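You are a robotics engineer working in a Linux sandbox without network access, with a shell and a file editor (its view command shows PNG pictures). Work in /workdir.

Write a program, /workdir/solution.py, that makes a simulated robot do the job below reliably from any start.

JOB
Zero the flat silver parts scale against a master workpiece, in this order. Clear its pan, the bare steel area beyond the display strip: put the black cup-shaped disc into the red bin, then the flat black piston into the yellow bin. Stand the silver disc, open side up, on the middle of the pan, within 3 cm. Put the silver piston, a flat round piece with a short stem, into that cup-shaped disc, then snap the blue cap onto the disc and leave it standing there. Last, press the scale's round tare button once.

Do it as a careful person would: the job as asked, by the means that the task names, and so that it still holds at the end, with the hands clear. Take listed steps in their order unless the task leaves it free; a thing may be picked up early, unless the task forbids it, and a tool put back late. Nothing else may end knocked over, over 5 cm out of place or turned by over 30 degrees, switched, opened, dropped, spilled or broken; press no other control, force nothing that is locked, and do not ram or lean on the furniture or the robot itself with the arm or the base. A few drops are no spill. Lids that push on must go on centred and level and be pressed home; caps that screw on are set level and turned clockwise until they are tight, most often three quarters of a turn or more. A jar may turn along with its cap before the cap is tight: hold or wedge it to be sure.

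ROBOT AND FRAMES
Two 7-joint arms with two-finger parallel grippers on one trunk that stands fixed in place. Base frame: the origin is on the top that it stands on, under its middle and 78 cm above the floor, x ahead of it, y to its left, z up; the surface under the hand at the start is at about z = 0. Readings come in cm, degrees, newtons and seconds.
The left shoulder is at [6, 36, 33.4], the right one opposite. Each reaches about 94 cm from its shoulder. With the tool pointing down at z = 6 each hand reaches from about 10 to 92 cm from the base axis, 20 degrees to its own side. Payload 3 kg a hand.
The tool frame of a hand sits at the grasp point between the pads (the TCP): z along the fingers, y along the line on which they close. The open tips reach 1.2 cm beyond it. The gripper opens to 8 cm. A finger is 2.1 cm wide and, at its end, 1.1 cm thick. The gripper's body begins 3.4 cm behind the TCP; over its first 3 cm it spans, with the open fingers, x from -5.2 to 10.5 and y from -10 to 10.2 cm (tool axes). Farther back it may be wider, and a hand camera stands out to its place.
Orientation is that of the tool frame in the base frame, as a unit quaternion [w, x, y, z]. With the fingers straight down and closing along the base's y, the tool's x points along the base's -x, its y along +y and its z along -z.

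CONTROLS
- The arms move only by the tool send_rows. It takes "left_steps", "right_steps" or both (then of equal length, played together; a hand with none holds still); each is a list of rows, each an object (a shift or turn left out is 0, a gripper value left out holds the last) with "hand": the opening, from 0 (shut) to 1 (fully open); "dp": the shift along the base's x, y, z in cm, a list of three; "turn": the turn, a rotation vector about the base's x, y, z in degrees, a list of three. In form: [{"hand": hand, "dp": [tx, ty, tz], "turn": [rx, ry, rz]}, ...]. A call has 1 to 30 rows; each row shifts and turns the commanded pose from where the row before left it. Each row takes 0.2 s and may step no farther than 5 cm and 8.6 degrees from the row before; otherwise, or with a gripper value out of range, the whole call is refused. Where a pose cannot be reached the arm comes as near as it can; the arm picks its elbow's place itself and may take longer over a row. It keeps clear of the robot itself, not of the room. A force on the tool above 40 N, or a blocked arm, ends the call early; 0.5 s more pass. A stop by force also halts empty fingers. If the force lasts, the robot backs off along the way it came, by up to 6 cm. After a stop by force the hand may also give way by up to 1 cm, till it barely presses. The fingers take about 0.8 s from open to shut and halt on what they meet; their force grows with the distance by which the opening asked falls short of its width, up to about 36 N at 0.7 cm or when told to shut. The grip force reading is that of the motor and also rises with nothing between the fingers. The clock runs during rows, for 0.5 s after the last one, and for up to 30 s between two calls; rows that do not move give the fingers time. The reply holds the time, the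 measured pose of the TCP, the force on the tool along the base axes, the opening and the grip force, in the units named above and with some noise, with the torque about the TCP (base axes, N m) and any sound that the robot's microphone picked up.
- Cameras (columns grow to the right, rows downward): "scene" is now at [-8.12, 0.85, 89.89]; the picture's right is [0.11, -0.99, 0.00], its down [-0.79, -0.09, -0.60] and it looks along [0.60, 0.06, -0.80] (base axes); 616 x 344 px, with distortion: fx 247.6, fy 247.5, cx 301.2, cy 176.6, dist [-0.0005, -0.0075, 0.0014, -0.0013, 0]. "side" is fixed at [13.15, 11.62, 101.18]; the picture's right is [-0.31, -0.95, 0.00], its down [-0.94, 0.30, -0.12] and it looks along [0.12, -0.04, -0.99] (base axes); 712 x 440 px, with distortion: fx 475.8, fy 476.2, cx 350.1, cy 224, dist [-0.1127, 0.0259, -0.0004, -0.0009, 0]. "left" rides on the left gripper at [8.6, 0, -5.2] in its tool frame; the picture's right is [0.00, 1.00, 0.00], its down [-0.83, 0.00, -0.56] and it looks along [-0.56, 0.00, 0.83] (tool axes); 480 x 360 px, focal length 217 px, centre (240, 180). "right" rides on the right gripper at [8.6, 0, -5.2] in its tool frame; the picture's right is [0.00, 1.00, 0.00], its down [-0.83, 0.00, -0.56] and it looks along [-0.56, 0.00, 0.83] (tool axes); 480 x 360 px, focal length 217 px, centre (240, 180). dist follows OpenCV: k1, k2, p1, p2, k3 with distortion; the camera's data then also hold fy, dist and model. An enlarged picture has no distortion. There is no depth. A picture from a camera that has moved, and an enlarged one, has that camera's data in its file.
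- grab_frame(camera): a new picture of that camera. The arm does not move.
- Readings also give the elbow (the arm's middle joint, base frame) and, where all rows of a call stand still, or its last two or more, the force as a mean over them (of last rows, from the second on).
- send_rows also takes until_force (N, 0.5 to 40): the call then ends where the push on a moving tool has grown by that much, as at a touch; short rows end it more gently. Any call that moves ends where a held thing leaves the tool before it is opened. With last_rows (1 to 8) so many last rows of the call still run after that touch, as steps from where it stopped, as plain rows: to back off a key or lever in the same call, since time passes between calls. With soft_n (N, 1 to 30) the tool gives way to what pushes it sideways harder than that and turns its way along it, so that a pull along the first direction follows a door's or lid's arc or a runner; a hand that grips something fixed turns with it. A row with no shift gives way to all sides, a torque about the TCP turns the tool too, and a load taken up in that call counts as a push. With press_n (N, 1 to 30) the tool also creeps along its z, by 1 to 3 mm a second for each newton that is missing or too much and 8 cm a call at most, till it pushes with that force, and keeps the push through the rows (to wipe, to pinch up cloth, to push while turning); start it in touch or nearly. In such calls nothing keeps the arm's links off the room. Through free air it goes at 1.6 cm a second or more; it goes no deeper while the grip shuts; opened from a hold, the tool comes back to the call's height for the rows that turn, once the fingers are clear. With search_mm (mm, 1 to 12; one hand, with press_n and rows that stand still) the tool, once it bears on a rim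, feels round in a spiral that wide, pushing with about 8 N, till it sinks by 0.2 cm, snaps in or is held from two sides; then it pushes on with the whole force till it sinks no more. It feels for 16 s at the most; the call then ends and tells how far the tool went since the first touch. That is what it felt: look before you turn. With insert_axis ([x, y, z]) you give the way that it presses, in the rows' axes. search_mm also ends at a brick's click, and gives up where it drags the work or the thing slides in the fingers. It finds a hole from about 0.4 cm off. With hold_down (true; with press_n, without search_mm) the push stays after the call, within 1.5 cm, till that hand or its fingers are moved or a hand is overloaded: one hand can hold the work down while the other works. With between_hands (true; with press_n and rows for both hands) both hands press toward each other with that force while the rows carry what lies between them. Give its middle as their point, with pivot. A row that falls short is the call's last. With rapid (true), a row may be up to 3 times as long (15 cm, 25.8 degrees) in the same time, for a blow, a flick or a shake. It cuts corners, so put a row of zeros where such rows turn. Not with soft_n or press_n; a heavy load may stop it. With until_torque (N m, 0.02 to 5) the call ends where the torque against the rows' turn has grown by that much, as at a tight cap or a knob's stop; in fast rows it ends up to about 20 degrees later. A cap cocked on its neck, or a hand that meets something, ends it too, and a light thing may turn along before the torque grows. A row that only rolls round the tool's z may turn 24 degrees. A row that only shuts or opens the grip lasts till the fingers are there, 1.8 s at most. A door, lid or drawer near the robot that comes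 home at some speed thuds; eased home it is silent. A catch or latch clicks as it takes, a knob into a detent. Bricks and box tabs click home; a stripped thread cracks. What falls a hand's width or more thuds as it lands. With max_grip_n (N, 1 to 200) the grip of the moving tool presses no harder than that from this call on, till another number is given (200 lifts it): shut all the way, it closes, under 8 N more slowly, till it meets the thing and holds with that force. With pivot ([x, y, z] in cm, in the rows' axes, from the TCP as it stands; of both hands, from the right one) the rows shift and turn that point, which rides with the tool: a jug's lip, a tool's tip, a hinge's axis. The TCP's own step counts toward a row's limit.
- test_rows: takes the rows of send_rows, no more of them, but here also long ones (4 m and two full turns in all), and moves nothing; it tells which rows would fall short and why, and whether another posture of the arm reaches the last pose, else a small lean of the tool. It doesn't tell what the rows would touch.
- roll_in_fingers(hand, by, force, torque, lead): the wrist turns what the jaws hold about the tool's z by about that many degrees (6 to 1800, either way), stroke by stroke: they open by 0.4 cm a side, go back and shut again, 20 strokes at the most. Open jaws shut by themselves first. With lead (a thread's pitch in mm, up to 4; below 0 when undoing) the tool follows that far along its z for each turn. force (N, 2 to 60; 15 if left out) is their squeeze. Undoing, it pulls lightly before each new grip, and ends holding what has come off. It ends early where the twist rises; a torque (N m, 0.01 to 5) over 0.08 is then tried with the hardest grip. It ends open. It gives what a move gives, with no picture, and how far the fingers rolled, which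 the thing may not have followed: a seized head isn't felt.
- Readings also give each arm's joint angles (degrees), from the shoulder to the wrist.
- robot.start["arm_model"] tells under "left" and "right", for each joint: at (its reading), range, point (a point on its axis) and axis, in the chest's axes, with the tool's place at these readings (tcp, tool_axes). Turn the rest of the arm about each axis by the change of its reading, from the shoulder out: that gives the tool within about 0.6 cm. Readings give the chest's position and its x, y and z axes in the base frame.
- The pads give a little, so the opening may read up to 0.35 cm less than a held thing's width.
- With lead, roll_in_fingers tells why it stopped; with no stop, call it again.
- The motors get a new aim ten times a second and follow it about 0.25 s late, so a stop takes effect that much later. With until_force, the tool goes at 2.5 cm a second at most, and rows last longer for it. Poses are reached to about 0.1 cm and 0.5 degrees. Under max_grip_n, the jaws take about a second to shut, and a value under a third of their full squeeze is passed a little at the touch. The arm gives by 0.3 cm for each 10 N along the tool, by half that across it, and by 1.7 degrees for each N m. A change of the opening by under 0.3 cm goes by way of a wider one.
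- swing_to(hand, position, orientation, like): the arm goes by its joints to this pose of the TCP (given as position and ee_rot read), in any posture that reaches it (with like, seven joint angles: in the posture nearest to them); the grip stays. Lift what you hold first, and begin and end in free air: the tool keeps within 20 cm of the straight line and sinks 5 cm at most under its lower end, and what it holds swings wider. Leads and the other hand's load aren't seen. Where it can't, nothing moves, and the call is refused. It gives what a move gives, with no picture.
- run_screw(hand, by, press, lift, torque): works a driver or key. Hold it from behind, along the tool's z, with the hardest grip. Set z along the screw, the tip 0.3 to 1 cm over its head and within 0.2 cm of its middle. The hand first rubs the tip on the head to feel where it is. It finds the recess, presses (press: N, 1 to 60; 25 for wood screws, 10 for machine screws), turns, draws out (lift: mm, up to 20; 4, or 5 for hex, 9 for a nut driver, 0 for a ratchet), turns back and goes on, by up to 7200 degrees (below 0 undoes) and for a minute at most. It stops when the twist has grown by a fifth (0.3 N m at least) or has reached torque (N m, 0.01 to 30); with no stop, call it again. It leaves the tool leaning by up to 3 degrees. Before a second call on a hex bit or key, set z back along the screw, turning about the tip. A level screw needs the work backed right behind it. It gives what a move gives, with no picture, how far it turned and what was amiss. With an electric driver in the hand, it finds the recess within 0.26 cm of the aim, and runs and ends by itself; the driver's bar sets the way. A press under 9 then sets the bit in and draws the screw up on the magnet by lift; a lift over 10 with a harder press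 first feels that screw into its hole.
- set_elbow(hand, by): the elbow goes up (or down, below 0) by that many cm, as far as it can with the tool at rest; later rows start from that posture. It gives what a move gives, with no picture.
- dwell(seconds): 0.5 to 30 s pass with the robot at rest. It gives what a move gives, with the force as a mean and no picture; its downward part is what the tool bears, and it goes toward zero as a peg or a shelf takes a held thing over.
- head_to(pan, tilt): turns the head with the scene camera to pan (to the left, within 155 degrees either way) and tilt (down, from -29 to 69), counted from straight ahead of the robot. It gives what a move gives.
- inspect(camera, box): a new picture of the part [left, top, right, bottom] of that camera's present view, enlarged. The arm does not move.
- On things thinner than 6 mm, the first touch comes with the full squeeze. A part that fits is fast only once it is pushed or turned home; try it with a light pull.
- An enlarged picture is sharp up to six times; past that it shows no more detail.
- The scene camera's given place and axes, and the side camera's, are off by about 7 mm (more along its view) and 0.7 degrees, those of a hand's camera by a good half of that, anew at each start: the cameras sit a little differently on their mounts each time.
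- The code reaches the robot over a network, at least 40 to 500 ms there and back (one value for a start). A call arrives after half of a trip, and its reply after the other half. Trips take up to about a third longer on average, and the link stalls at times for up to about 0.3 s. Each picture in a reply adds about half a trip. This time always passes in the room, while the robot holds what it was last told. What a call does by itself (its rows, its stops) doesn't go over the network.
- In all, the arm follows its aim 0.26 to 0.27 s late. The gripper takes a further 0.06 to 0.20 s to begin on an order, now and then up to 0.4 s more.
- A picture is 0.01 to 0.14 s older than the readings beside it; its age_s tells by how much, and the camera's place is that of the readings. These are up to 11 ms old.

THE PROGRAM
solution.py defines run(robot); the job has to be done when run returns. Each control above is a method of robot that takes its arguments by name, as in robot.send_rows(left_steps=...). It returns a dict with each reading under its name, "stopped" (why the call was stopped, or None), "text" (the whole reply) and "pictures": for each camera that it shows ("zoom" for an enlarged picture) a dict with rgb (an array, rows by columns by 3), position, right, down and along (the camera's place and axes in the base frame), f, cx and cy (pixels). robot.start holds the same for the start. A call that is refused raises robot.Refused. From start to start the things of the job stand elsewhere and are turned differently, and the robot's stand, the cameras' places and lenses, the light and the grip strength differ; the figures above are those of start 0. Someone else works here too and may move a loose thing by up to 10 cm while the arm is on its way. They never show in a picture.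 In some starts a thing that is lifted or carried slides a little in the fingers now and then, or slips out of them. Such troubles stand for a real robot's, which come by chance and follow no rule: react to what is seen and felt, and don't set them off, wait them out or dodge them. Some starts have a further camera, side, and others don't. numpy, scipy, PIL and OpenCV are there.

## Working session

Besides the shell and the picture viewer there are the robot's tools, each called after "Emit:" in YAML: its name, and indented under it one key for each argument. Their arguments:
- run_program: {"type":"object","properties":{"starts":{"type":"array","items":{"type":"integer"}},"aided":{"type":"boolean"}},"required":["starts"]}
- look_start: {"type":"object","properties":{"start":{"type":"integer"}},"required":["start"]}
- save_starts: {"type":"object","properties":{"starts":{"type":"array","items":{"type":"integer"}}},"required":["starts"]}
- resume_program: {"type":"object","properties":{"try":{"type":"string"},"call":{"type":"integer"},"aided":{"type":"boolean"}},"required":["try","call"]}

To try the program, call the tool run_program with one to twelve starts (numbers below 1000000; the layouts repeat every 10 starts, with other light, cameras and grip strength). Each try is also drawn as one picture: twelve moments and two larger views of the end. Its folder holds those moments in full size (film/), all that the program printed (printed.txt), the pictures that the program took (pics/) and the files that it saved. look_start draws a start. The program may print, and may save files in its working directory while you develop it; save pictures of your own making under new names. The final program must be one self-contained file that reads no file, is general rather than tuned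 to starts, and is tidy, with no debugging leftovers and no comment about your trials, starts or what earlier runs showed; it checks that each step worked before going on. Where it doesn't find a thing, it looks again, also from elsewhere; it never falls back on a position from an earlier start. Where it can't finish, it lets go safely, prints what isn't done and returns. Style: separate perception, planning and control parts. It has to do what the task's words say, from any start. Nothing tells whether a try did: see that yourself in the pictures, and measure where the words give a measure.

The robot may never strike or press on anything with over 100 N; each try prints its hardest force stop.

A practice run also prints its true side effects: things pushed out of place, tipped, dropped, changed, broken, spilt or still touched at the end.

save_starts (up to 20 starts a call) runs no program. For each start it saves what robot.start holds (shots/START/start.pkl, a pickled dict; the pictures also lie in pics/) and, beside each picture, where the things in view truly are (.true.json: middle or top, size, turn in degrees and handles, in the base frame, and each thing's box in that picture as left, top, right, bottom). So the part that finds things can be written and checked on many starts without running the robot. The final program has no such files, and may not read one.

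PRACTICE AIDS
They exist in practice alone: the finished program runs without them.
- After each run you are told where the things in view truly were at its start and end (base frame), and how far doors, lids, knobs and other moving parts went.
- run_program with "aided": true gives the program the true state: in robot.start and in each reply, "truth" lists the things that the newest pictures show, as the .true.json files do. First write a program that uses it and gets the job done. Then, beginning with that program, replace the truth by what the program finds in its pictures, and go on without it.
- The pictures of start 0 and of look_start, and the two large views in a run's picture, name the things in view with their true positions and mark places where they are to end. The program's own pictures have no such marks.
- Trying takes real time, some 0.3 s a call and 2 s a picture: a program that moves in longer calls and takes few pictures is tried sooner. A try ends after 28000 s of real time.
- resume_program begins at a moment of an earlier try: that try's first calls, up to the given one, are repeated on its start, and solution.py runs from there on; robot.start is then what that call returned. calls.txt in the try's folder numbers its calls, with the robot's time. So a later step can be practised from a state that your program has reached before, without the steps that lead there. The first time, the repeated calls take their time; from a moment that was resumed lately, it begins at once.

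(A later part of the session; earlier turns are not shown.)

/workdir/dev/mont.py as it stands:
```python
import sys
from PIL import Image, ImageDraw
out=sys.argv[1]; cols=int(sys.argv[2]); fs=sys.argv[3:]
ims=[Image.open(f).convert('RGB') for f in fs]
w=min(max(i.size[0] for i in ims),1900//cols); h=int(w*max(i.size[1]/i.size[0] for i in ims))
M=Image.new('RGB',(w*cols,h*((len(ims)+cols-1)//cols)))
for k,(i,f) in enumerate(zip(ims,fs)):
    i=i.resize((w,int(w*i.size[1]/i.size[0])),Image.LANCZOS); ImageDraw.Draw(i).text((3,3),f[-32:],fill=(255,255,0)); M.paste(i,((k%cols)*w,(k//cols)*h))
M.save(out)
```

Emit:
run_program:
  starts: [22,30,31,33,34,35,36,37,38]

```text
start 22: the program ran to its end; ended at 420 s after 182 calls; force stops 0; side effects: none; picture: runs/017_start22/film.png
truly, at the start (base frame, cm): disc middle [26.4, -9.1, 2.9], turned 82.0 degrees; rejects bin middle [28.5, 18.9, 2.5], turned -75.0 degrees; piston middle [24.3, -2.6, 2.6], turned -93.0 degrees; pistons bin middle [39.5, -29.2, 2.5], turned 172.0 degrees; disc middle [15.5, 9.5, 1.3], turned 166.0 degrees; parts scale pan top [23.3, -4.8, 1.8], turned -90.0 degrees; piston middle [35.5, -1.4, 0.8], turned -10.0 degrees; parts scale tare button middle [15.3, -10.0, 1.9], slid to -0.0 (shut 0.0, open 0.2); disc middle [46.4, 11.1, 16.1], turned 0.0 degrees; pallet plate middle [49.5, 4.8, 13.0], turned 0.0 degrees; emergency stop middle [39.0, 39.9, 8.1], slid to 0.0 (shut 0.0, open 0.8); conveyor stop button middle [33.2, 39.9, 6.0], slid to -0.0 (shut 0.0, open 0.4); conveyor start button middle [33.2, 43.8, 6.0], slid to -0.0 (shut 0.0, open 0.4); belt speed dial middle [34.1, 48.5, 6.4], turned to 0.0 degrees (shut -45.0, open 45.0); cap middle [32.0, -16.8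, 0.4], turned 0.0 degrees
truly, at the end (base frame, cm): disc middle [29.1, 18.7, 1.4], turned 66.0 degrees; rejects bin middle [28.5, 18.9, 2.5], turned -75.0 degrees; piston middle [41.8, -29.5, 1.1], turned -116.0 degrees; pistons bin middle [39.5, -29.2, 2.5], turned 172.0 degrees; disc middle [23.1, -4.7, 3.1], turned 166.0 degrees; parts scale pan top [23.3, -4.8, 1.8], turned -90.0 degrees; piston middle [23.1, -4.7, 3.1], turned -15.0 degrees; parts scale tare button middle [15.3, -10.0, 1.9], slid to -0.0 (shut 0.0, open 0.2); pallet gate middle [37.1, 65.0, 13.5], slid to 0.0 (shut 0.0, open 2.4); press lever middle [33.5, 90.5, 32.0], turned to -0.0 degrees (shut 0.0, open 90.0); destination switch middle [34.3, 55.3, 6.4], turned to -45.0 degrees (shut -45.0, open 45.0); main switch middle [39.6, 55.3, 6.4], turned to 90.0 degrees (shut 0.0, open 90.0); belt speed dial middle [34.1, 48.5, 6.4], turned to 0.0 degrees (shut -45.0, open 45.0); emergency stop middle [39.0, 39.9, 8.1], slid to 0.0 (shut 0.0, open 0.8); conveyor start button middle [33.2, 43.8, 6.0], slid to -0.0 (shut 0.0, open 0.4); conveyor stop button middle [33.2, 39.9, 6.0], slid to -0.0 (shut 0.0, open 0.4)
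truly, parts that move: parts scale tare button slides from 0 (shut) to 2 (open) mm: -0 at the start, -0 to -0 on the way, -0 at the end; emergency stop slides from 0 (shut) to 8 (open) mm: 0 at the start, 0 to 0 on the way, 0 at the end; conveyor stop button slides from 0 (shut) to 4 (open) mm: -0 at the start, -0 to -0 on the way, -0 at the end; conveyor start button slides from 0 (shut) to 4 (open) mm: -0 at the start, -0 to -0 on the way, -0 at the end; belt speed dial turns from -45 (shut) to 45 (open) degrees: 0 at the start, 0 to 0 on the way, 0 at the end; pallet gate slides from 0 (shut) to 24 (open) mm: 0 at the start, 0 to 0 on the way, 0 at the end; press lever turns from 0 (shut) to 90 (open) degrees: -0 at the start, -0 to -0 on the way, -0 at the end; destination switch turns from -45 (shut) to 45 (open) degrees: -45 at the start, -45 to -45 on the way, -45 at the end
Done.

start 30: the program ran to its end; ended at 549 s after 245 calls; force stops 0; side effects: none; picture: runs/017_start30/film.png
truly, at the start (base frame, cm): disc middle [30.8, 6.7, 2.9], turned -151.0 degrees; rejects bin middle [39.5, 31.0, 2.5], turned -84.0 degrees; piston middle [36.3, 13.3, 2.6], turned -117.0 degrees; pistons bin middle [49.5, -13.6, 2.5], turned 88.0 degrees; disc middle [25.3, 22.3, 1.3], turned 169.0 degrees; parts scale pan top [33.3, 10.2, 1.8], turned -90.0 degrees; piston middle [48.0, 10.4, 0.8], turned -123.0 degrees; parts scale tare button middle [25.3, 5.0, 1.9], slid to -0.0 (shut 0.0, open 0.2); pallet plate middle [59.5, 9.8, 13.0], turned 0.0 degrees; disc middle [56.4, 16.1, 16.1], turned 0.0 degrees; emergency stop middle [49.0, 44.9, 8.1], slid to 0.0 (shut 0.0, open 0.8); belt speed dial middle [44.1, 53.5, 6.4], turned to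 0.0 degrees (shut -45.0, open 45.0); pallet gate middle [47.1, 70.0, 13.5], slid to 0.0 (shut 0.0, open 2.4); conveyor start button middle [43.2, 48.8, 6.0], slid to -0.0 (shut 0.0, open 0.4); conveyor stop button middle [43.2, 44.9, 6.0], slid to -0.0 (shut 0.0, open 0.4); cap middle [42.0, -1.8, 0.4], turned 0.0 degrees
truly, at the end (base frame, cm): disc middle [39.7, 31.3, 1.4], turned 179.0 degrees; rejects bin middle [39.5, 31.0, 2.5], turned -84.0 degrees; piston middle [48.9, -13.6, 1.1], turned -145.0 degrees; pistons bin middle [49.5, -13.6, 2.5], turned 88.0 degrees; disc middle [33.4, 10.2, 3.1], turned 170.0 degrees; parts scale pan top [33.3, 10.2, 1.8], turned -90.0 degrees; piston middle [33.4, 10.2, 3.1], turned -129.0 degrees; parts scale tare button middle [25.3, 5.0, 1.9], slid to -0.0 (shut 0.0, open 0.2); pallet gate middle [47.1, 70.0, 13.5], slid to 0.0 (shut 0.0, open 2.4); belt speed dial middle [44.1, 53.5, 6.4], turned to 0.0 degrees (shut -45.0, open 45.0); destination switch middle [44.3, 60.3, 6.4], turned to -45.0 degrees (shut -45.0, open 45.0); conveyor start button middle [43.2, 48.8, 6.0], slid to -0.0 (shut 0.0, open 0.4); main switch middle [49.6, 60.3, 6.4], turned to 90.0 degrees (shut 0.0, open 90.0); emergency stop middle [49.0, 44.9, 8.1], slid to 0.0 (shut 0.0, open 0.8); conveyor stop button middle [43.2, 44.9, 6.0], slid to -0.0 (shut 0.0, open 0.4); press lever middle [43.5, 95.5, 32.0], turned to -0.0 degrees (shut 0.0, open 90.0)
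truly, parts that move: parts scale tare button slides from 0 (shut) to 2 (open) mm: -0 at the start, -0 to -0 on the way, -0 at the end; emergency stop slides from 0 (shut) to 8 (open) mm: 0 at the start, 0 to 0 on the way, 0 at the end; belt speed dial turns from -45 (shut) to 45 (open) degrees: 0 at the start, 0 to 0 on the way, 0 at the end; pallet gate slides from 0 (shut) to 24 (open) mm: 0 at the start, 0 to 0 on the way, 0 at the end; conveyor start button slides from 0 (shut) to 4 (open) mm: -0 at the start, -0 to -0 on the way, -0 at the end; conveyor stop button slides from 0 (shut) to 4 (open) mm: -0 at the start, -0 to -0 on the way, -0 at the end; destination switch turns from -45 (shut) to 45 (open) degrees: -45 at the start, -45 to -45 on the way, -45 at the end; main switch turns from 0 (shut) to 90 (open) degrees: 90 at the start, 90 to 90 on the way, 90 at the end
Done.

start 31: the program ran to its end; ended at 355 s after 164 calls; force stops 0; side effects: none; picture: runs/017_start31/film.png
truly, at the start (base frame, cm): disc middle [26.0, -6.3, 2.9], turned 133.0 degrees; rejects bin middle [30.3, 30.7, 2.5], turned 11.0 degrees; piston middle [30.8, 4.4, 2.6], turned 67.0 degrees; pistons bin middle [35.9, -24.0, 2.5], turned -4.0 degrees; disc middle [24.5, 16.5, 1.3], turned -167.0 degrees; parts scale pan top [28.3, -0.5, 1.8], turned -90.0 degrees; piston middle [39.4, 4.1, 0.8], turned -43.0 degrees; parts scale tare button middle [20.3, -5.7, 1.9], slid to -0.0 (shut 0.0, open 0.2); disc middle [51.4, 16.1, 16.1], turned 0.0 degrees; pallet plate middle [54.5, 9.8, 13.0], turned 0.0 degrees; emergency stop middle [44.0, 44.9, 8.1], slid to 0.0 (shut 0.0, open 0.8); cap middle [37.0, -12.5, 0.4], turned 0.0 degrees; conveyor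 stop button middle [38.2, 44.9, 6.0], slid to -0.0 (shut 0.0, open 0.4); conveyor start button middle [38.2, 48.8, 6.0], slid to -0.0 (shut 0.0, open 0.4); belt speed dial middle [39.1, 53.5, 6.4], turned to 0.0 degrees (shut -45.0, open 45.0); main switch middle [44.6, 60.3, 6.4], turned to 90.0 degrees (shut 0.0, open 90.0)
truly, at the end (base frame, cm): disc middle [30.0, 31.0, 1.4], turned 173.0 degrees; rejects bin middle [30.3, 30.7, 2.5], turned 11.0 degrees; piston middle [35.8, -24.1, 1.1], turned 71.0 degrees; pistons bin middle [35.9, -24.0, 2.5], turned -4.0 degrees; disc middle [28.4, -0.5, 3.1], turned -166.0 degrees; parts scale pan top [28.3, -0.5, 1.8], turned -90.0 degrees; piston middle [28.4, -0.5, 3.1], turned -43.0 degrees; parts scale tare button middle [20.3, -5.7, 1.9], slid to -0.0 (shut 0.0, open 0.2); pallet gate middle [42.1, 70.0, 13.5], slid to 0.0 (shut 0.0, open 2.4); belt speed dial middle [39.1, 53.5, 6.4], turned to 0.0 degrees (shut -45.0, open 45.0); destination switch middle [39.3, 60.3, 6.4], turned to -45.0 degrees (shut -45.0, open 45.0); conveyor start button middle [38.2, 48.8, 6.0], slid to -0.0 (shut 0.0, open 0.4); main switch middle [44.6, 60.3, 6.4], turned to 90.0 degrees (shut 0.0, open 90.0); emergency stop middle [44.0, 44.9, 8.1], slid to 0.0 (shut 0.0, open 0.8); conveyor stop button middle [38.2, 44.9, 6.0], slid to -0.0 (shut 0.0, open 0.4); press lever middle [38.5, 95.5, 32.0], turned to -0.0 degrees (shut 0.0, open 90.0)
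truly, parts that move: parts scale tare button slides from 0 (shut) to 2 (open) mm: -0 at the start, -0 to -0 on the way, -0 at the end; emergency stop slides from 0 (shut) to 8 (open) mm: 0 at the start, 0 to 0 on the way, 0 at the end; conveyor stop button slides from 0 (shut) to 4 (open) mm: -0 at the start, -0 to -0 on the way, -0 at the end; conveyor start button slides from 0 (shut) to 4 (open) mm: -0 at the start, -0 to -0 on the way, -0 at the end; belt speed dial turns from -45 (shut) to 45 (open) degrees: 0 at the start, 0 to 0 on the way, 0 at the end; main switch turns from 0 (shut) to 90 (open) degrees: 90 at the start, 90 to 90 on the way, 90 at the end; pallet gate slides from 0 (shut) to 24 (open) mm: 0 at the start, 0 to 0 on the way, 0 at the end; destination switch turns from -45 (shut) to 45 (open) degrees: -45 at the start, -45 to -45 on the way, -45 at the end
Done.

start 33: the program ran to its end; ended at 812 s after 589 calls; force stops 0; side effects: none; picture: runs/017_start33/film.png
truly, at the start (base frame, cm): disc middle [25.1, 2.6, 2.9], turned -81.0 degrees; rejects bin middle [26.4, 27.0, 2.5], turned -171.0 degrees; piston middle [23.5, 10.1, 2.6], turned 99.0 degrees; pistons bin middle [40.6, -28.5, 2.5], turned 78.0 degrees; disc middle [17.5, 17.0, 1.3], turned 0.0 degrees; parts scale pan top [20.8, 6.1, 1.8], turned -90.0 degrees; piston middle [36.9, 4.2, 0.8], turned -70.0 degrees; parts scale tare button middle [12.8, 0.9, 1.9], slid to -0.0 (shut 0.0, open 0.2); emergency stop middle [39.0, 44.9, 8.1], slid to 0.0 (shut 0.0, open 0.8); conveyor stop button middle [33.2, 44.9, 6.0], slid to -0.0 (shut 0.0, open 0.4); conveyor start button middle [33.2, 48.8, 6.0], slid to -0.0 (shut 0.0, open 0.4); belt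 speed dial middle [34.1, 53.5, 6.4], turned to 0.0 degrees (shut -45.0, open 45.0); main switch middle [39.6, 60.3, 6.4], turned to 90.0 degrees (shut 0.0, open 90.0); disc middle [46.4, 16.1, 16.1], turned 0.0 degrees; destination switch middle [34.3, 60.3, 6.4], turned to -45.0 degrees (shut -45.0, open 45.0); pallet gate middle [37.1, 70.0, 13.5], slid to 0.0 (shut 0.0, open 2.4)
truly, at the end (base frame, cm): disc middle [26.2, 27.0, 1.4], turned -27.0 degrees; rejects bin middle [26.4, 27.0, 2.5], turned -171.0 degrees; piston middle [40.6, -28.7, 1.1], turned 46.0 degrees; pistons bin middle [40.6, -28.5, 2.5], turned 78.0 degrees; disc middle [20.7, 6.0, 3.1], turned 0.0 degrees; parts scale pan top [20.8, 6.1, 1.8], turned -90.0 degrees; piston middle [20.5, 5.9, 3.7], turned -52.0 degrees; parts scale tare button middle [12.8, 0.9, 1.9], slid to -0.0 (shut 0.0, open 0.2); pallet gate middle [37.1, 70.0, 13.5], slid to 0.0 (shut 0.0, open 2.4); destination switch middle [34.3, 60.3, 6.4], turned to -45.0 degrees (shut -45.0, open 45.0); belt speed dial middle [34.1, 53.5, 6.4], turned to 0.0 degrees (shut -45.0, open 45.0); main switch middle [39.6, 60.3, 6.4], turned to 90.0 degrees (shut 0.0, open 90.0); emergency stop middle [39.0, 44.9, 8.1], slid to 0.0 (shut 0.0, open 0.8); conveyor start button middle [33.2, 48.8, 6.0], slid to -0.0 (shut 0.0, open 0.4); conveyor stop button middle [33.2, 44.9, 6.0], slid to -0.0 (shut 0.0, open 0.4)
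truly, parts that move: parts scale tare button slides from 0 (shut) to 2 (open) mm: -0 at the start, -0 to -0 on the way, -0 at the end; emergency stop slides from 0 (shut) to 8 (open) mm: 0 at the start, 0 to 0 on the way, 0 at the end; conveyor stop button slides from 0 (shut) to 4 (open) mm: -0 at the start, -0 to -0 on the way, -0 at the end; conveyor start button slides from 0 (shut) to 4 (open) mm: -0 at the start, -0 to -0 on the way, -0 at the end; belt speed dial turns from -45 (shut) to 45 (open) degrees: 0 at the start, 0 to 0 on the way, 0 at the end; main switch turns from 0 (shut) to 90 (open) degrees: 90 at the start, 90 to 90 on the way, 90 at the end; destination switch turns from -45 (shut) to 45 (open) degrees: -45 at the start, -45 to -45 on the way, -45 at the end; pallet gate slides from 0 (shut) to 24 (open) mm: 0 at the start, 0 to 0 on the way, 0 at the end
Setback: the black piston slipped out of the fingers.
Setback: the silver piston slipped out of the fingers.
Setback: cannot find the silver piston.
Setback: cannot find the silver piston.
Setback: cannot find the silver piston.
Setback: cannot find the silver piston.
Setback: cannot find the silver piston.
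Not done: put the silver piston into the disc; snap the blue cap on; press the tare button.

start 34: the program ran to its end; ended at 330 s after 151 calls; force stops 0; side effects: none; picture: runs/017_start34/film.png
truly, at the start (base frame, cm): disc middle [21.8, 0.5, 2.9], turned -160.0 degrees; rejects bin middle [32.3, 23.0, 2.5], turned -165.0 degrees; piston middle [18.1, 7.2, 2.6], turned 32.0 degrees; pistons bin middle [38.4, -29.0, 2.5], turned -23.0 degrees; disc middle [16.5, 18.2, 1.3], turned -55.0 degrees; parts scale pan top [23.3, 5.5, 1.8], turned -90.0 degrees; piston middle [35.9, 7.1, 0.8], turned -166.0 degrees; parts scale tare button middle [15.3, 0.3, 1.9], slid to -0.0 (shut 0.0, open 0.2); pallet plate middle [49.5, 4.8, 13.0], turned 0.0 degrees; disc middle [46.4, 11.1, 16.1], turned 0.0 degrees; emergency stop middle [39.0, 39.9, 8.1], slid to 0.0 (shut 0.0, open 0.8); conveyor stop button middle [33.2, 39.9, 6.0], slid to -0.0 (shut 0.0, open 0.4); conveyor start button middle [33.2, 43.8, 6.0], slid to -0.0 (shut 0.0, open 0.4); belt speed dial middle [34.1, 48.5, 6.4], turned to 0.0 degrees (shut -45.0, open 45.0); main switch middle [39.6, 55.3, 6.4], turned to 90.0 degrees (shut 0.0, open 90.0); destination switch middle [34.3, 55.3, 6.4], turned to -45.0 degrees (shut -45.0, open 45.0)
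truly, at the end (base frame, cm): disc middle [32.0, 23.3, 1.4], turned -150.0 degrees; rejects bin middle [32.3, 23.0, 2.5], turned -165.0 degrees; piston middle [37.7, -28.8, 1.1], turned 32.0 degrees; pistons bin middle [38.3, -29.0, 2.5], turned -23.0 degrees; disc middle [23.3, 5.3, 3.1], turned -54.0 degrees; parts scale pan top [23.3, 5.5, 1.8], turned -90.0 degrees; piston middle [23.3, 5.3, 3.1], turned -166.0 degrees; parts scale tare button middle [15.3, 0.3, 1.9], slid to -0.0 (shut 0.0, open 0.2); pallet gate middle [37.1, 65.0, 13.5], slid to 0.0 (shut 0.0, open 2.4); destination switch middle [34.3, 55.3, 6.4], turned to -45.0 degrees (shut -45.0, open 45.0); main switch middle [39.6, 55.3, 6.4], turned to 90.0 degrees (shut 0.0, open 90.0); belt speed dial middle [34.1, 48.5, 6.4], turned to 0.0 degrees (shut -45.0, open 45.0); emergency stop middle [39.0, 39.9, 8.1], slid to 0.0 (shut 0.0, open 0.8); conveyor start button middle [33.2, 43.8, 6.0], slid to -0.0 (shut 0.0, open 0.4); conveyor stop button middle [33.2, 39.9, 6.0], slid to -0.0 (shut 0.0, open 0.4); measure button middle [23.6, 76.0, 2.7], slid to -0.0 (shut 0.0, open 0.4)
truly, parts that move: parts scale tare button slides from 0 (shut) to 2 (open) mm: -0 at the start, -0 to -0 on the way, -0 at the end; emergency stop slides from 0 (shut) to 8 (open) mm: 0 at the start, 0 to 0 on the way, 0 at the end; conveyor stop button slides from 0 (shut) to 4 (open) mm: -0 at the start, -0 to -0 on the way, -0 at the end; conveyor start button slides from 0 (shut) to 4 (open) mm: -0 at the start, -0 to -0 on the way, -0 at the end; belt speed dial turns from -45 (shut) to 45 (open) degrees: 0 at the start, 0 to 0 on the way, 0 at the end; main switch turns from 0 (shut) to 90 (open) degrees: 90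 at the start, 90 to 90 on the way, 90 at the end; destination switch turns from -45 (shut) to 45 (open) degrees: -45 at the start, -45 to -45 on the way, -45 at the end; pallet gate slides from 0 (shut) to 24 (open) mm: 0 at the start, 0 to 0 on the way, 0 at the end
Done.

start 35: the program ran to its end; ended at 636 s after 300 calls; force stops 0; side effects: none; picture: runs/017_start35/film.png
truly, at the start (base frame, cm): disc middle [31.8, -8.2, 2.9], turned 38.0 degrees; rejects bin middle [29.0, 24.2, 2.5], turned -152.0 degrees; piston middle [26.2, 0.4, 2.6], turned -75.0 degrees; pistons bin middle [37.3, -34.8, 2.5], turned -7.0 degrees; disc middle [13.9, 10.1, 1.3], turned 53.0 degrees; parts scale pan top [28.3, -2.8, 1.8], turned -90.0 degrees; piston middle [39.3, 8.5, 0.8], turned 19.0 degrees; parts scale tare button middle [20.3, -8.0, 1.9], slid to -0.0 (shut 0.0, open 0.2); disc middle [51.4, 11.1, 16.1], turned 0.0 degrees; pallet plate middle [54.5, 4.8, 13.0], turned 0.0 degrees; emergency stop middle [44.0, 39.9, 8.1], slid to 0.0 (shut 0.0, open 0.8); conveyor stop button middle [38.2, 39.9, 6.0], slid to -0.0 (shut 0.0, open 0.4); cap middle [37.0, -14.9, 0.4], turned 0.0 degrees; conveyor start button middle [38.2, 43.8, 6.0], slid to -0.0 (shut 0.0, open 0.4)
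truly, at the end (base frame, cm): disc middle [29.3, 25.1, 1.4], turned 108.0 degrees; rejects bin middle [29.0, 24.2, 2.5], turned -152.0 degrees; piston middle [39.0, -35.4, 1.1], turned -85.0 degrees; pistons bin middle [37.3, -34.7, 2.5], turned -7.0 degrees; disc middle [28.2, -2.8, 3.1], turned 59.0 degrees; parts scale pan top [28.3, -2.8, 1.8], turned -90.0 degrees; piston middle [28.1, -2.7, 3.1], turned 2.0 degrees; parts scale tare button middle [20.3, -8.0, 1.9], slid to -0.0 (shut 0.0, open 0.2); pallet gate middle [42.1, 65.0, 13.5], slid to 0.0 (shut 0.0, open 2.4); press lever middle [38.5, 90.5, 32.0], turned to -0.0 degrees (shut 0.0, open 90.0); destination switch middle [39.3, 55.3, 6.4], turned to -45.0 degrees (shut -45.0, open 45.0); belt speed dial middle [39.1, 48.5, 6.4], turned to 0.0 degrees (shut -45.0, open 45.0); main switch middle [44.6, 55.3, 6.4], turned to 90.0 degrees (shut 0.0, open 90.0); conveyor start button middle [38.2, 43.8, 6.0], slid to -0.0 (shut 0.0, open 0.4); emergency stop middle [44.0, 39.9, 8.1], slid to 0.0 (shut 0.0, open 0.8); conveyor stop button middle [38.2, 39.9, 6.0], slid to -0.0 (shut 0.0, open 0.4)
truly, parts that move: parts scale tare button slides from 0 (shut) to 2 (open) mm: -0 at the start, -0 to -0 on the way, -0 at the end; emergency stop slides from 0 (shut) to 8 (open) mm: 0 at the start, 0 to 0 on the way, 0 at the end; conveyor stop button slides from 0 (shut) to 4 (open) mm: -0 at the start, -0 to -0 on the way, -0 at the end; conveyor start button slides from 0 (shut) to 4 (open) mm: -0 at the start, -0 to -0 on the way, -0 at the end; pallet gate slides from 0 (shut) to 24 (open) mm: 0 at the start, 0 to 0 on the way, 0 at the end; press lever turns from 0 (shut) to 90 (open) degrees: -0 at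 the start, -0 to -0 on the way, -0 at the end; destination switch turns from -45 (shut) to 45 (open) degrees: -45 at the start, -45 to -45 on the way, -45 at the end; belt speed dial turns from -45 (shut) to 45 (open) degrees: 0 at the start, 0 to 0 on the way, 0 at the end
Setback: the silver piston does not go into the silver disc.
Done.

start 36: the program ran to its end; ended at 449 s after 162 calls; force stops 0; side effects: none; picture: runs/017_start36/film.png
truly, at the start (base frame, cm): disc middle [26.9, 1.2, 2.9], turned -35.0 degrees; rejects bin middle [38.2, 29.2, 2.5], turned -23.0 degrees; piston middle [35.4, 6.0, 2.6], turned 106.0 degrees; pistons bin middle [41.5, -18.4, 2.5], turned 107.0 degrees; disc middle [19.7, 17.7, 1.3], turned -88.0 degrees; parts scale pan top [31.8, 6.1, 1.8], turned -90.0 degrees; piston middle [40.5, 10.0, 0.8], turned 0.0 degrees; parts scale tare button middle [23.8, 0.9, 1.9], slid to -0.0 (shut 0.0, open 0.2); pallet plate middle [49.5, 9.8, 13.0], turned 0.0 degrees; emergency stop middle [39.0, 44.9, 8.1], slid to 0.0 (shut 0.0, open 0.8); disc middle [46.4, 16.1, 16.1], turned 0.0 degrees; conveyor stop button middle [33.2, 44.9, 6.0], slid to -0.0 (shut 0.0, open 0.4); main switch middle [39.6, 60.3, 6.4], turned to 90.0 degrees (shut 0.0, open 90.0); conveyor start button middle [33.2, 48.8, 6.0], slid to -0.0 (shut 0.0, open 0.4); belt speed dial middle [34.1, 53.5, 6.4], turned to 0.0 degrees (shut -45.0, open 45.0); pallet gate middle [37.1, 70.0, 13.5], slid to 0.0 (shut 0.0, open 2.4)
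truly, at the end (base frame, cm): disc middle [37.6, 28.7, 1.4], turned -5.0 degrees; rejects bin middle [38.2, 29.2, 2.5], turned -23.0 degrees; piston middle [41.7, -18.7, 1.1], turned 105.0 degrees; pistons bin middle [41.5, -18.4, 2.5], turned 107.0 degrees; disc middle [31.7, 6.0, 3.1], turned -127.0 degrees; parts scale pan top [31.7, 6.1, 1.8], turned -90.0 degrees; piston middle [31.7, 6.0, 3.1], turned 11.0 degrees; parts scale tare button middle [23.7, 0.9, 1.9], slid to -0.0 (shut 0.0, open 0.2); pallet gate middle [37.1, 70.0, 13.5], slid to 0.0 (shut 0.0, open 2.4); destination switch middle [34.3, 60.3, 6.4], turned to -45.0 degrees (shut -45.0, open 45.0); belt speed dial middle [34.1, 53.5, 6.4], turned to 0.0 degrees (shut -45.0, open 45.0); main switch middle [39.6, 60.3, 6.4], turned to 90.0 degrees (shut 0.0, open 90.0); emergency stop middle [39.0, 44.9, 8.1], slid to 0.0 (shut 0.0, open 0.8); conveyor start button middle [33.2, 48.8, 6.0], slid to -0.0 (shut 0.0, open 0.4); conveyor stop button middle [33.2, 44.9, 6.0], slid to -0.0 (shut 0.0, open 0.4); press lever middle [33.5, 95.5, 32.0], turned to -0.0 degrees (shut 0.0, open 90.0)
truly, parts that move: parts scale tare button slides from 0 (shut) to 2 (open) mm: -0 at the start, -0 to -0 on the way, -0 at the end; emergency stop slides from 0 (shut) to 8 (open) mm: 0 at the start, 0 to 0 on the way, 0 at the end; conveyor stop button slides from 0 (shut) to 4 (open) mm: -0 at the start, -0 to -0 on the way, -0 at the end; main switch turns from 0 (shut) to 90 (open) degrees: 90 at the start, 90 to 90 on the way, 90 at the end; conveyor start button slides from 0 (shut) to 4 (open) mm: -0 at the start, -0 to -0 on the way, -0 at the end; belt speed dial turns from -45 (shut) to 45 (open) degrees: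 0 at the start, 0 to 0 on the way, 0 at the end; pallet gate slides from 0 (shut) to 24 (open) mm: 0 at the start, 0 to 0 on the way, 0 at the end; destination switch turns from -45 (shut) to 45 (open) degrees: -45 at the start, -45 to -45 on the way, -45 at the end
Done.

start 37: the program ran to its end; ended at 327 s after 158 calls; force stops 0; side effects: none; picture: runs/017_start37/film.png
truly, at the start (base frame, cm): disc middle [40.8, 1.3, 2.9], turned -11.0 degrees; rejects bin middle [38.3, 28.0, 2.5], turned 21.0 degrees; piston middle [37.0, 6.8, 2.6], turned -168.0 degrees; pistons bin middle [47.9, -24.4, 2.5], turned 166.0 degrees; disc middle [34.9, 14.4, 1.3], turned 76.0 degrees; parts scale pan top [36.7, 1.1, 1.8], turned -90.0 degrees; piston middle [47.3, 9.6, 0.8], turned 2.0 degrees; parts scale tare button middle [28.7, -4.1, 1.9], slid to -0.0 (shut 0.0, open 0.2); disc middle [56.4, 11.1, 16.1], turned 0.0 degrees; pallet plate middle [59.5, 4.8, 13.0], turned 0.0 degrees; emergency stop middle [49.0, 39.9, 8.1], slid to 0.0 (shut 0.0, open 0.8); conveyor stop button middle [43.2, 39.9, 6.0], slid to -0.0 (shut 0.0, open 0.4); cap middle [45.4, -11.0, 0.4], turned 0.0 degrees; conveyor start button middle [43.2, 43.8, 6.0], slid to -0.0 (shut 0.0, open 0.4); belt speed dial middle [44.1, 48.5, 6.4], turned to 0.0 degrees (shut -45.0, open 45.0); main switch middle [49.6, 55.3, 6.4], turned to 90.0 degrees (shut 0.0, open 90.0)
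truly, at the end (base frame, cm): disc middle [38.4, 28.1, 1.4], turned 10.0 degrees; rejects bin middle [38.3, 28.0, 2.5], turned 21.0 degrees; piston middle [48.1, -23.5, 1.1], turned -170.0 degrees; pistons bin middle [47.9, -24.4, 2.5], turned 166.0 degrees; disc middle [36.4, 0.9, 3.1], turned 75.0 degrees; parts scale pan top [36.7, 1.1, 1.8], turned -90.0 degrees; piston middle [36.4, 1.0, 3.1], turned 11.0 degrees; parts scale tare button middle [28.7, -4.1, 1.9], slid to -0.0 (shut 0.0, open 0.2); pallet gate middle [47.1, 65.0, 13.5], slid to 0.0 (shut 0.0, open 2.4); press lever middle [43.5, 90.5, 32.0], turned to -0.0 degrees (shut 0.0, open 90.0); destination switch middle [44.3, 55.3, 6.4], turned to -45.0 degrees (shut -45.0, open 45.0); belt speed dial middle [44.1, 48.5, 6.4], turned to 0.0 degrees (shut -45.0, open 45.0); main switch middle [49.6, 55.3, 6.4], turned to 90.0 degrees (shut 0.0, open 90.0); conveyor start button middle [43.2, 43.8, 6.0], slid to -0.0 (shut 0.0, open 0.4); emergency stop middle [49.0, 39.9, 8.1], slid to 0.0 (shut 0.0, open 0.8); conveyor stop button middle [43.2, 39.9, 6.0], slid to -0.0 (shut 0.0, open 0.4)
truly, parts that move: parts scale tare button slides from 0 (shut) to 2 (open) mm: -0 at the start, -0 to -0 on the way, -0 at the end; emergency stop slides from 0 (shut) to 8 (open) mm: 0 at the start, 0 to 0 on the way, 0 at the end; conveyor stop button slides from 0 (shut) to 4 (open) mm: -0 at the start, -0 to -0 on the way, -0 at the end; conveyor start button slides from 0 (shut) to 4 (open) mm: -0 at the start, -0 to -0 on the way, -0 at the end; belt speed dial turns from -45 (shut) to 45 (open) degrees: 0 at the start, 0 to 0 on the way, 0 at the end; main switch turns from 0 (shut) to 90 (open) degrees: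 90 at the start, 90 to 90 on the way, 90 at the end; pallet gate slides from 0 (shut) to 24 (open) mm: 0 at the start, 0 to 0 on the way, 0 at the end; destination switch turns from -45 (shut) to 45 (open) degrees: -45 at the start, -45 to -45 on the way, -45 at the end
Done.

start 38: the program ran to its end; ended at 694 s after 315 calls; force stops 0; side effects: none; picture: runs/017_start38/film.png
truly, at the start (base frame, cm): disc middle [22.1, -13.1, 2.9], turned 97.0 degrees; rejects bin middle [23.7, 18.7, 2.5], turned -157.0 degrees; piston middle [23.3, -4.4, 2.6], turned 0.0 degrees; pistons bin middle [27.2, -35.9, 2.5], turned -140.0 degrees; disc middle [14.9, 6.4, 1.3], turned 97.0 degrees; parts scale pan top [23.3, -7.9, 1.8], turned -90.0 degrees; piston middle [39.8, 0.6, 0.8], turned 28.0 degrees; parts scale tare button middle [15.3, -13.1, 1.9], slid to -0.0 (shut 0.0, open 0.2); disc middle [46.4, 11.1, 16.1], turned 0.0 degrees; pallet plate middle [49.5, 4.8, 13.0], turned 0.0 degrees; cap middle [32.0, -20.0, 0.4], turned 0.0 degrees; parts scale middle [21.5, -7.9, 0.9], turned -90.0 degrees
truly, at the end (base frame, cm): disc middle [23.7, 18.9, 1.4], turned 147.0 degrees; rejects bin middle [23.7, 18.7, 2.5], turned -157.0 degrees; piston middle [28.3, -34.7, 1.1], turned 50.0 degrees; pistons bin middle [27.2, -35.9, 2.5], turned -140.0 degrees; disc middle [23.3, -7.9, 3.1], turned 96.0 degrees; parts scale pan top [23.3, -7.9, 1.8], turned -90.0 degrees; piston middle [23.3, -7.9, 3.1], turned -24.0 degrees; parts scale tare button middle [15.3, -13.1, 1.9], slid to -0.0 (shut 0.0, open 0.2); cap middle [23.2, -7.9, 4.3], turned 0.0 degrees; parts scale middle [21.5, -7.9, 0.9], turned -90.0 degrees; pallet plate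 middle [49.5, 4.8, 13.0], turned 0.0 degrees; pallet gate middle [37.1, 65.0, 13.5], slid to 0.0 (shut 0.0, open 2.4); disc middle [46.4, 11.1, 16.1], turned 0.0 degrees; press lever middle [33.5, 90.5, 32.0], turned to -0.0 degrees (shut 0.0, open 90.0); destination switch middle [34.3, 55.3, 6.4], turned to -45.0 degrees (shut -45.0, open 45.0); main switch middle [39.6, 55.3, 6.4], turned to 90.0 degrees (shut 0.0, open 90.0)
truly, parts that move: parts scale tare button slides from 0 (shut) to 2 (open) mm: -0 at the start, -0 to -0 on the way, -0 at the end; press lever turns from 0 (shut) to 90 (open) degrees: -0 at the start, -0 to -0 on the way, -0 at the end; destination switch turns from -45 (shut) to 45 (open) degrees: -45 at the start, -45 to -45 on the way, -45 at the end; main switch turns from 0 (shut) to 90 (open) degrees: 90 at the start, 90 to 90 on the way, 90 at the end; belt speed dial turns from -45 (shut) to 45 (open) degrees: 0 at the start, 0 to 0 on the way, 0 at the end; emergency stop slides from 0 (shut) to 8 (open) mm: 0 at the start, 0 to 0 on the way, 0 at the end; conveyor start button slides from 0 (shut) to 4 (open) mm: -0 at the start, -0 to -0 on the way, -0 at the end; conveyor stop button slides from 0 (shut) to 4 (open) mm: -0 at the start, -0 to -0 on the way, -0 at the end
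Setback: the right arm fell short.
Setback: the silver piston does not go into the silver disc.
Setback: the right arm fell short.
Setback: the right arm fell short.
Setback: the right arm fell short.
Setback: the right arm fell short.
Setback: the right arm fell short.
Setback: the right arm fell short.
While withdrawing: the right arm fell short.
Not done: snap the blue cap on; press the tare button.
```

```bash
cd /workdir; grep -h "^tare\|^pressed" runs/017_start*/log.txt | cut -c1-200; for s in 22 30 31 34 35 36 37; do echo $s $(grep -c "^peck" runs/017_start$s/log.txt); done; python dev/mont.py /tmp/a.png 4 $(for s in 22 30 31 34 35 36 37; do ls runs/017_start$s/pics/*zoom.png | tail -1; done) runs/017_start31/pics/007_zoom.png; grep -v "^follow\|^scale\|^stroke" runs/017_start33/log.txt | cut -c1-220 | sed -n 8,50p
```

```text
pressed [ 0.    0.09 -0.01] [0.6, -0.5, 2.7] ['heard: snap']
tare None ['heard: click'] [-0.01 -0.02  0.35]
pressed [-0.    0.03  0.01] [-0.1, 1.0, 1.4] ['heard: snap']
tare None ['heard: click'] [-0.04  0.1   0.41]
pressed [ 0.09  0.04 -0.02] [-0.9, -0.9, 3.1] ['heard: snap']
tare None ['heard: click'] [ 0.06 -0.01  0.42]
pressed [-0.05  0.13  0.  ] [-0.7, -0.5, 1.3] ['heard: snap']
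tare None ['heard: click'] [0.06 0.01 0.36]
pressed [-0.02 -0.01  0.  ] [-0.9, -1.1, 3.0] ['heard: snap']
tare None ['heard: click'] [-0.09  0.12  0.39]
pressed [-0.12  0.12 -0.01] [-0.2, -0.4, 2.1] ['heard: snap']
tare None ['heard: click'] [ 0.   -0.09  0.3 ]
pressed [ 0.06  0.13 -0.01] [-0.1, -0.2, 2.3] ['heard: snap']
tare None ['heard: click'] [ 0.01 -0.    0.43]
22 4
30 15
31 5
34 3
35 20
36 3
37 3
pallet (49.2,9.5,-2) 0.58
survey (53, 4, 36) (18.6,6.0,-1) (49.2,9.5,-2) {'red': (26.5,26.9,189), 'yellow': (39.6,-28.9,257)} {'blue cap': [29.1, -6.3, 0.0], 'black disc': [24.8, 2.4, 1.8], 'black piston': [23.3, 10.0, 1.8], 'silver disc': [17.3,
plan black disc right Pose(point=array([24.80449541,  2.41308115,  3.7       ]), yaw=(60.0), pitch=0)
calibrated blue cap right [0.12 0.02 0.39] [-0.18  0.3  -1.02] [0.06 0.06 0.15 0.05 0.18 0.09 0.06]
sight black disc [24.8   2.41  1.8 ] -> [24.42  3.07  2.39] 0.06
sight black disc [17.8   4.01  1.8 ] -> [17.82  4.05  1.72] 0.78
survey ((24.804495406676327), (2.4130811527069937), 24) (18.8,6.0,0) (49.2,9.5,-2) {'red': (26.3,26.9,190), 'yellow': (40.5,-28.6,80)} {'blue cap': [29.1, -6.3, 0.0], 'black piston': [23.3, 10.0, 1.8], 'silver disc': [17
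plan black disc right Pose(point=array([17.81876203,  4.04075111,  3.7       ]), yaw=(60.0), pitch=0)
sight black disc [17.82  4.04  1.8 ] -> [17.82  4.06  1.76] 0.69
sight black disc [17.8   4.04  1.8 ] -> [17.8   4.12  1.79] 0.66
gripped black disc 3.83 [-0.   -0.03  0.  ]
bin pose Pose(point=array([26.30566434, 26.89441354,  2.20001034]), yaw=(110.0), pitch=(0.13540654984447875)) right
set down [-0.05  0.05  0.02]
dark area black disc 11.580000000000002
sight black disc [26.25 26.96  0.3 ] -> [26.13 26.99  0.26] 0.69
plan black piston right Pose(point=array([23.29034991, 10.00676602,  3.77      ]), yaw=(70.0), pitch=0)
sight black piston [23.29 10.01  1.8 ] -> [23.36 10.03  1.83] 0.58
sight black piston [23.37 10.05  1.8 ] -> [23.39 10.06  1.79] 0.61
gripped black piston 0.65 [0.06 0.01 0.17]
TEXT stopped in row 30 (right hand): the held thing left the tool; the commanded pose is now the measured one [] [32.56 -2.25  7.96] 0.0
SETBACK the black piston slipped out of the fingers [32.56 -2.25  7.96] 146.7
dark area black piston 0.0
sight black piston [30.52  1.47  0.  ] -> [30.46  1.31  0.72] 0.63
survey ((40.52), (-28.63), 24) (18.9,5.9,-1) (49.2,9.5,-2) {'red': (26.3,26.9,190), 'yellow': (40.5,-28.6,78)} {'blue cap': [29.1, -6.3, 0.0], 'silver disc': [17.3, 17.1, 0.0], 'silver piston': [36.7, 3.9, 0.0], 'black d
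plan black piston right Pose(point=array([30.38741292,  2.03239751,  1.97      ]), yaw=(10.0), pitch=0)
sight black piston [30.39  2.03  0.  ] -> [30.45  2.19  0.07] 0.65
sight black piston [30.5  2.2  0. ] -> [30.47  2.18  0.04] 0.7
gripped black piston 0.66 [-0.08  0.15 -0.03]
bin pose Pose(point=array([ 40.4352284 , -28.56360829,   2.23960223]), yaw=(10.0), pitch=(0.20787344436545968)) right
set down [ 0.01 -0.17  0.  ]
dark area black piston 5.330000000000001
sight black piston [ 40.49 -28.73   0.3 ] -> [ 40.42 -28.78   0.46] 0.64
plan silver disc right Pose(point=array([17.31333428, 17.08970723,  2.08694717]), yaw=(90.0), pitch=5)
sight silver disc [17.31 17.09  0.  ] -> [17.39 16.95 -0.02] 0.57
sight silver disc [17.39 16.94  0.  ] -> [ 1.738e+01  1.698e+01 -1.000e-02] 0.6
gripped silver disc 3.92 [ 0.1   0.04 -0.01]
load silver disc [-0.04  0.11  0.01] 0.7 0.56
set down [0.01 0.   0.02]
sight silver disc [20.7   5.93  1.8 ] -> [20.73  5.87  1.77] 0.73
plan silver piston right Pose(point=array([36.71091733,  3.86094008,  2.05694717]), yaw=(10.0), pitch=5)
sight silver piston [36.71  3.86  0.  ] -> [ 3.68e+01  4.15e+00 -2.00e-02] 0.65
sight silver piston [36.79  4.15  0.  ] -> [36.79  4.15 -0.  ] 0.74
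gripped silver piston 0.66 [ 0.05 -0.01  0.03]
```

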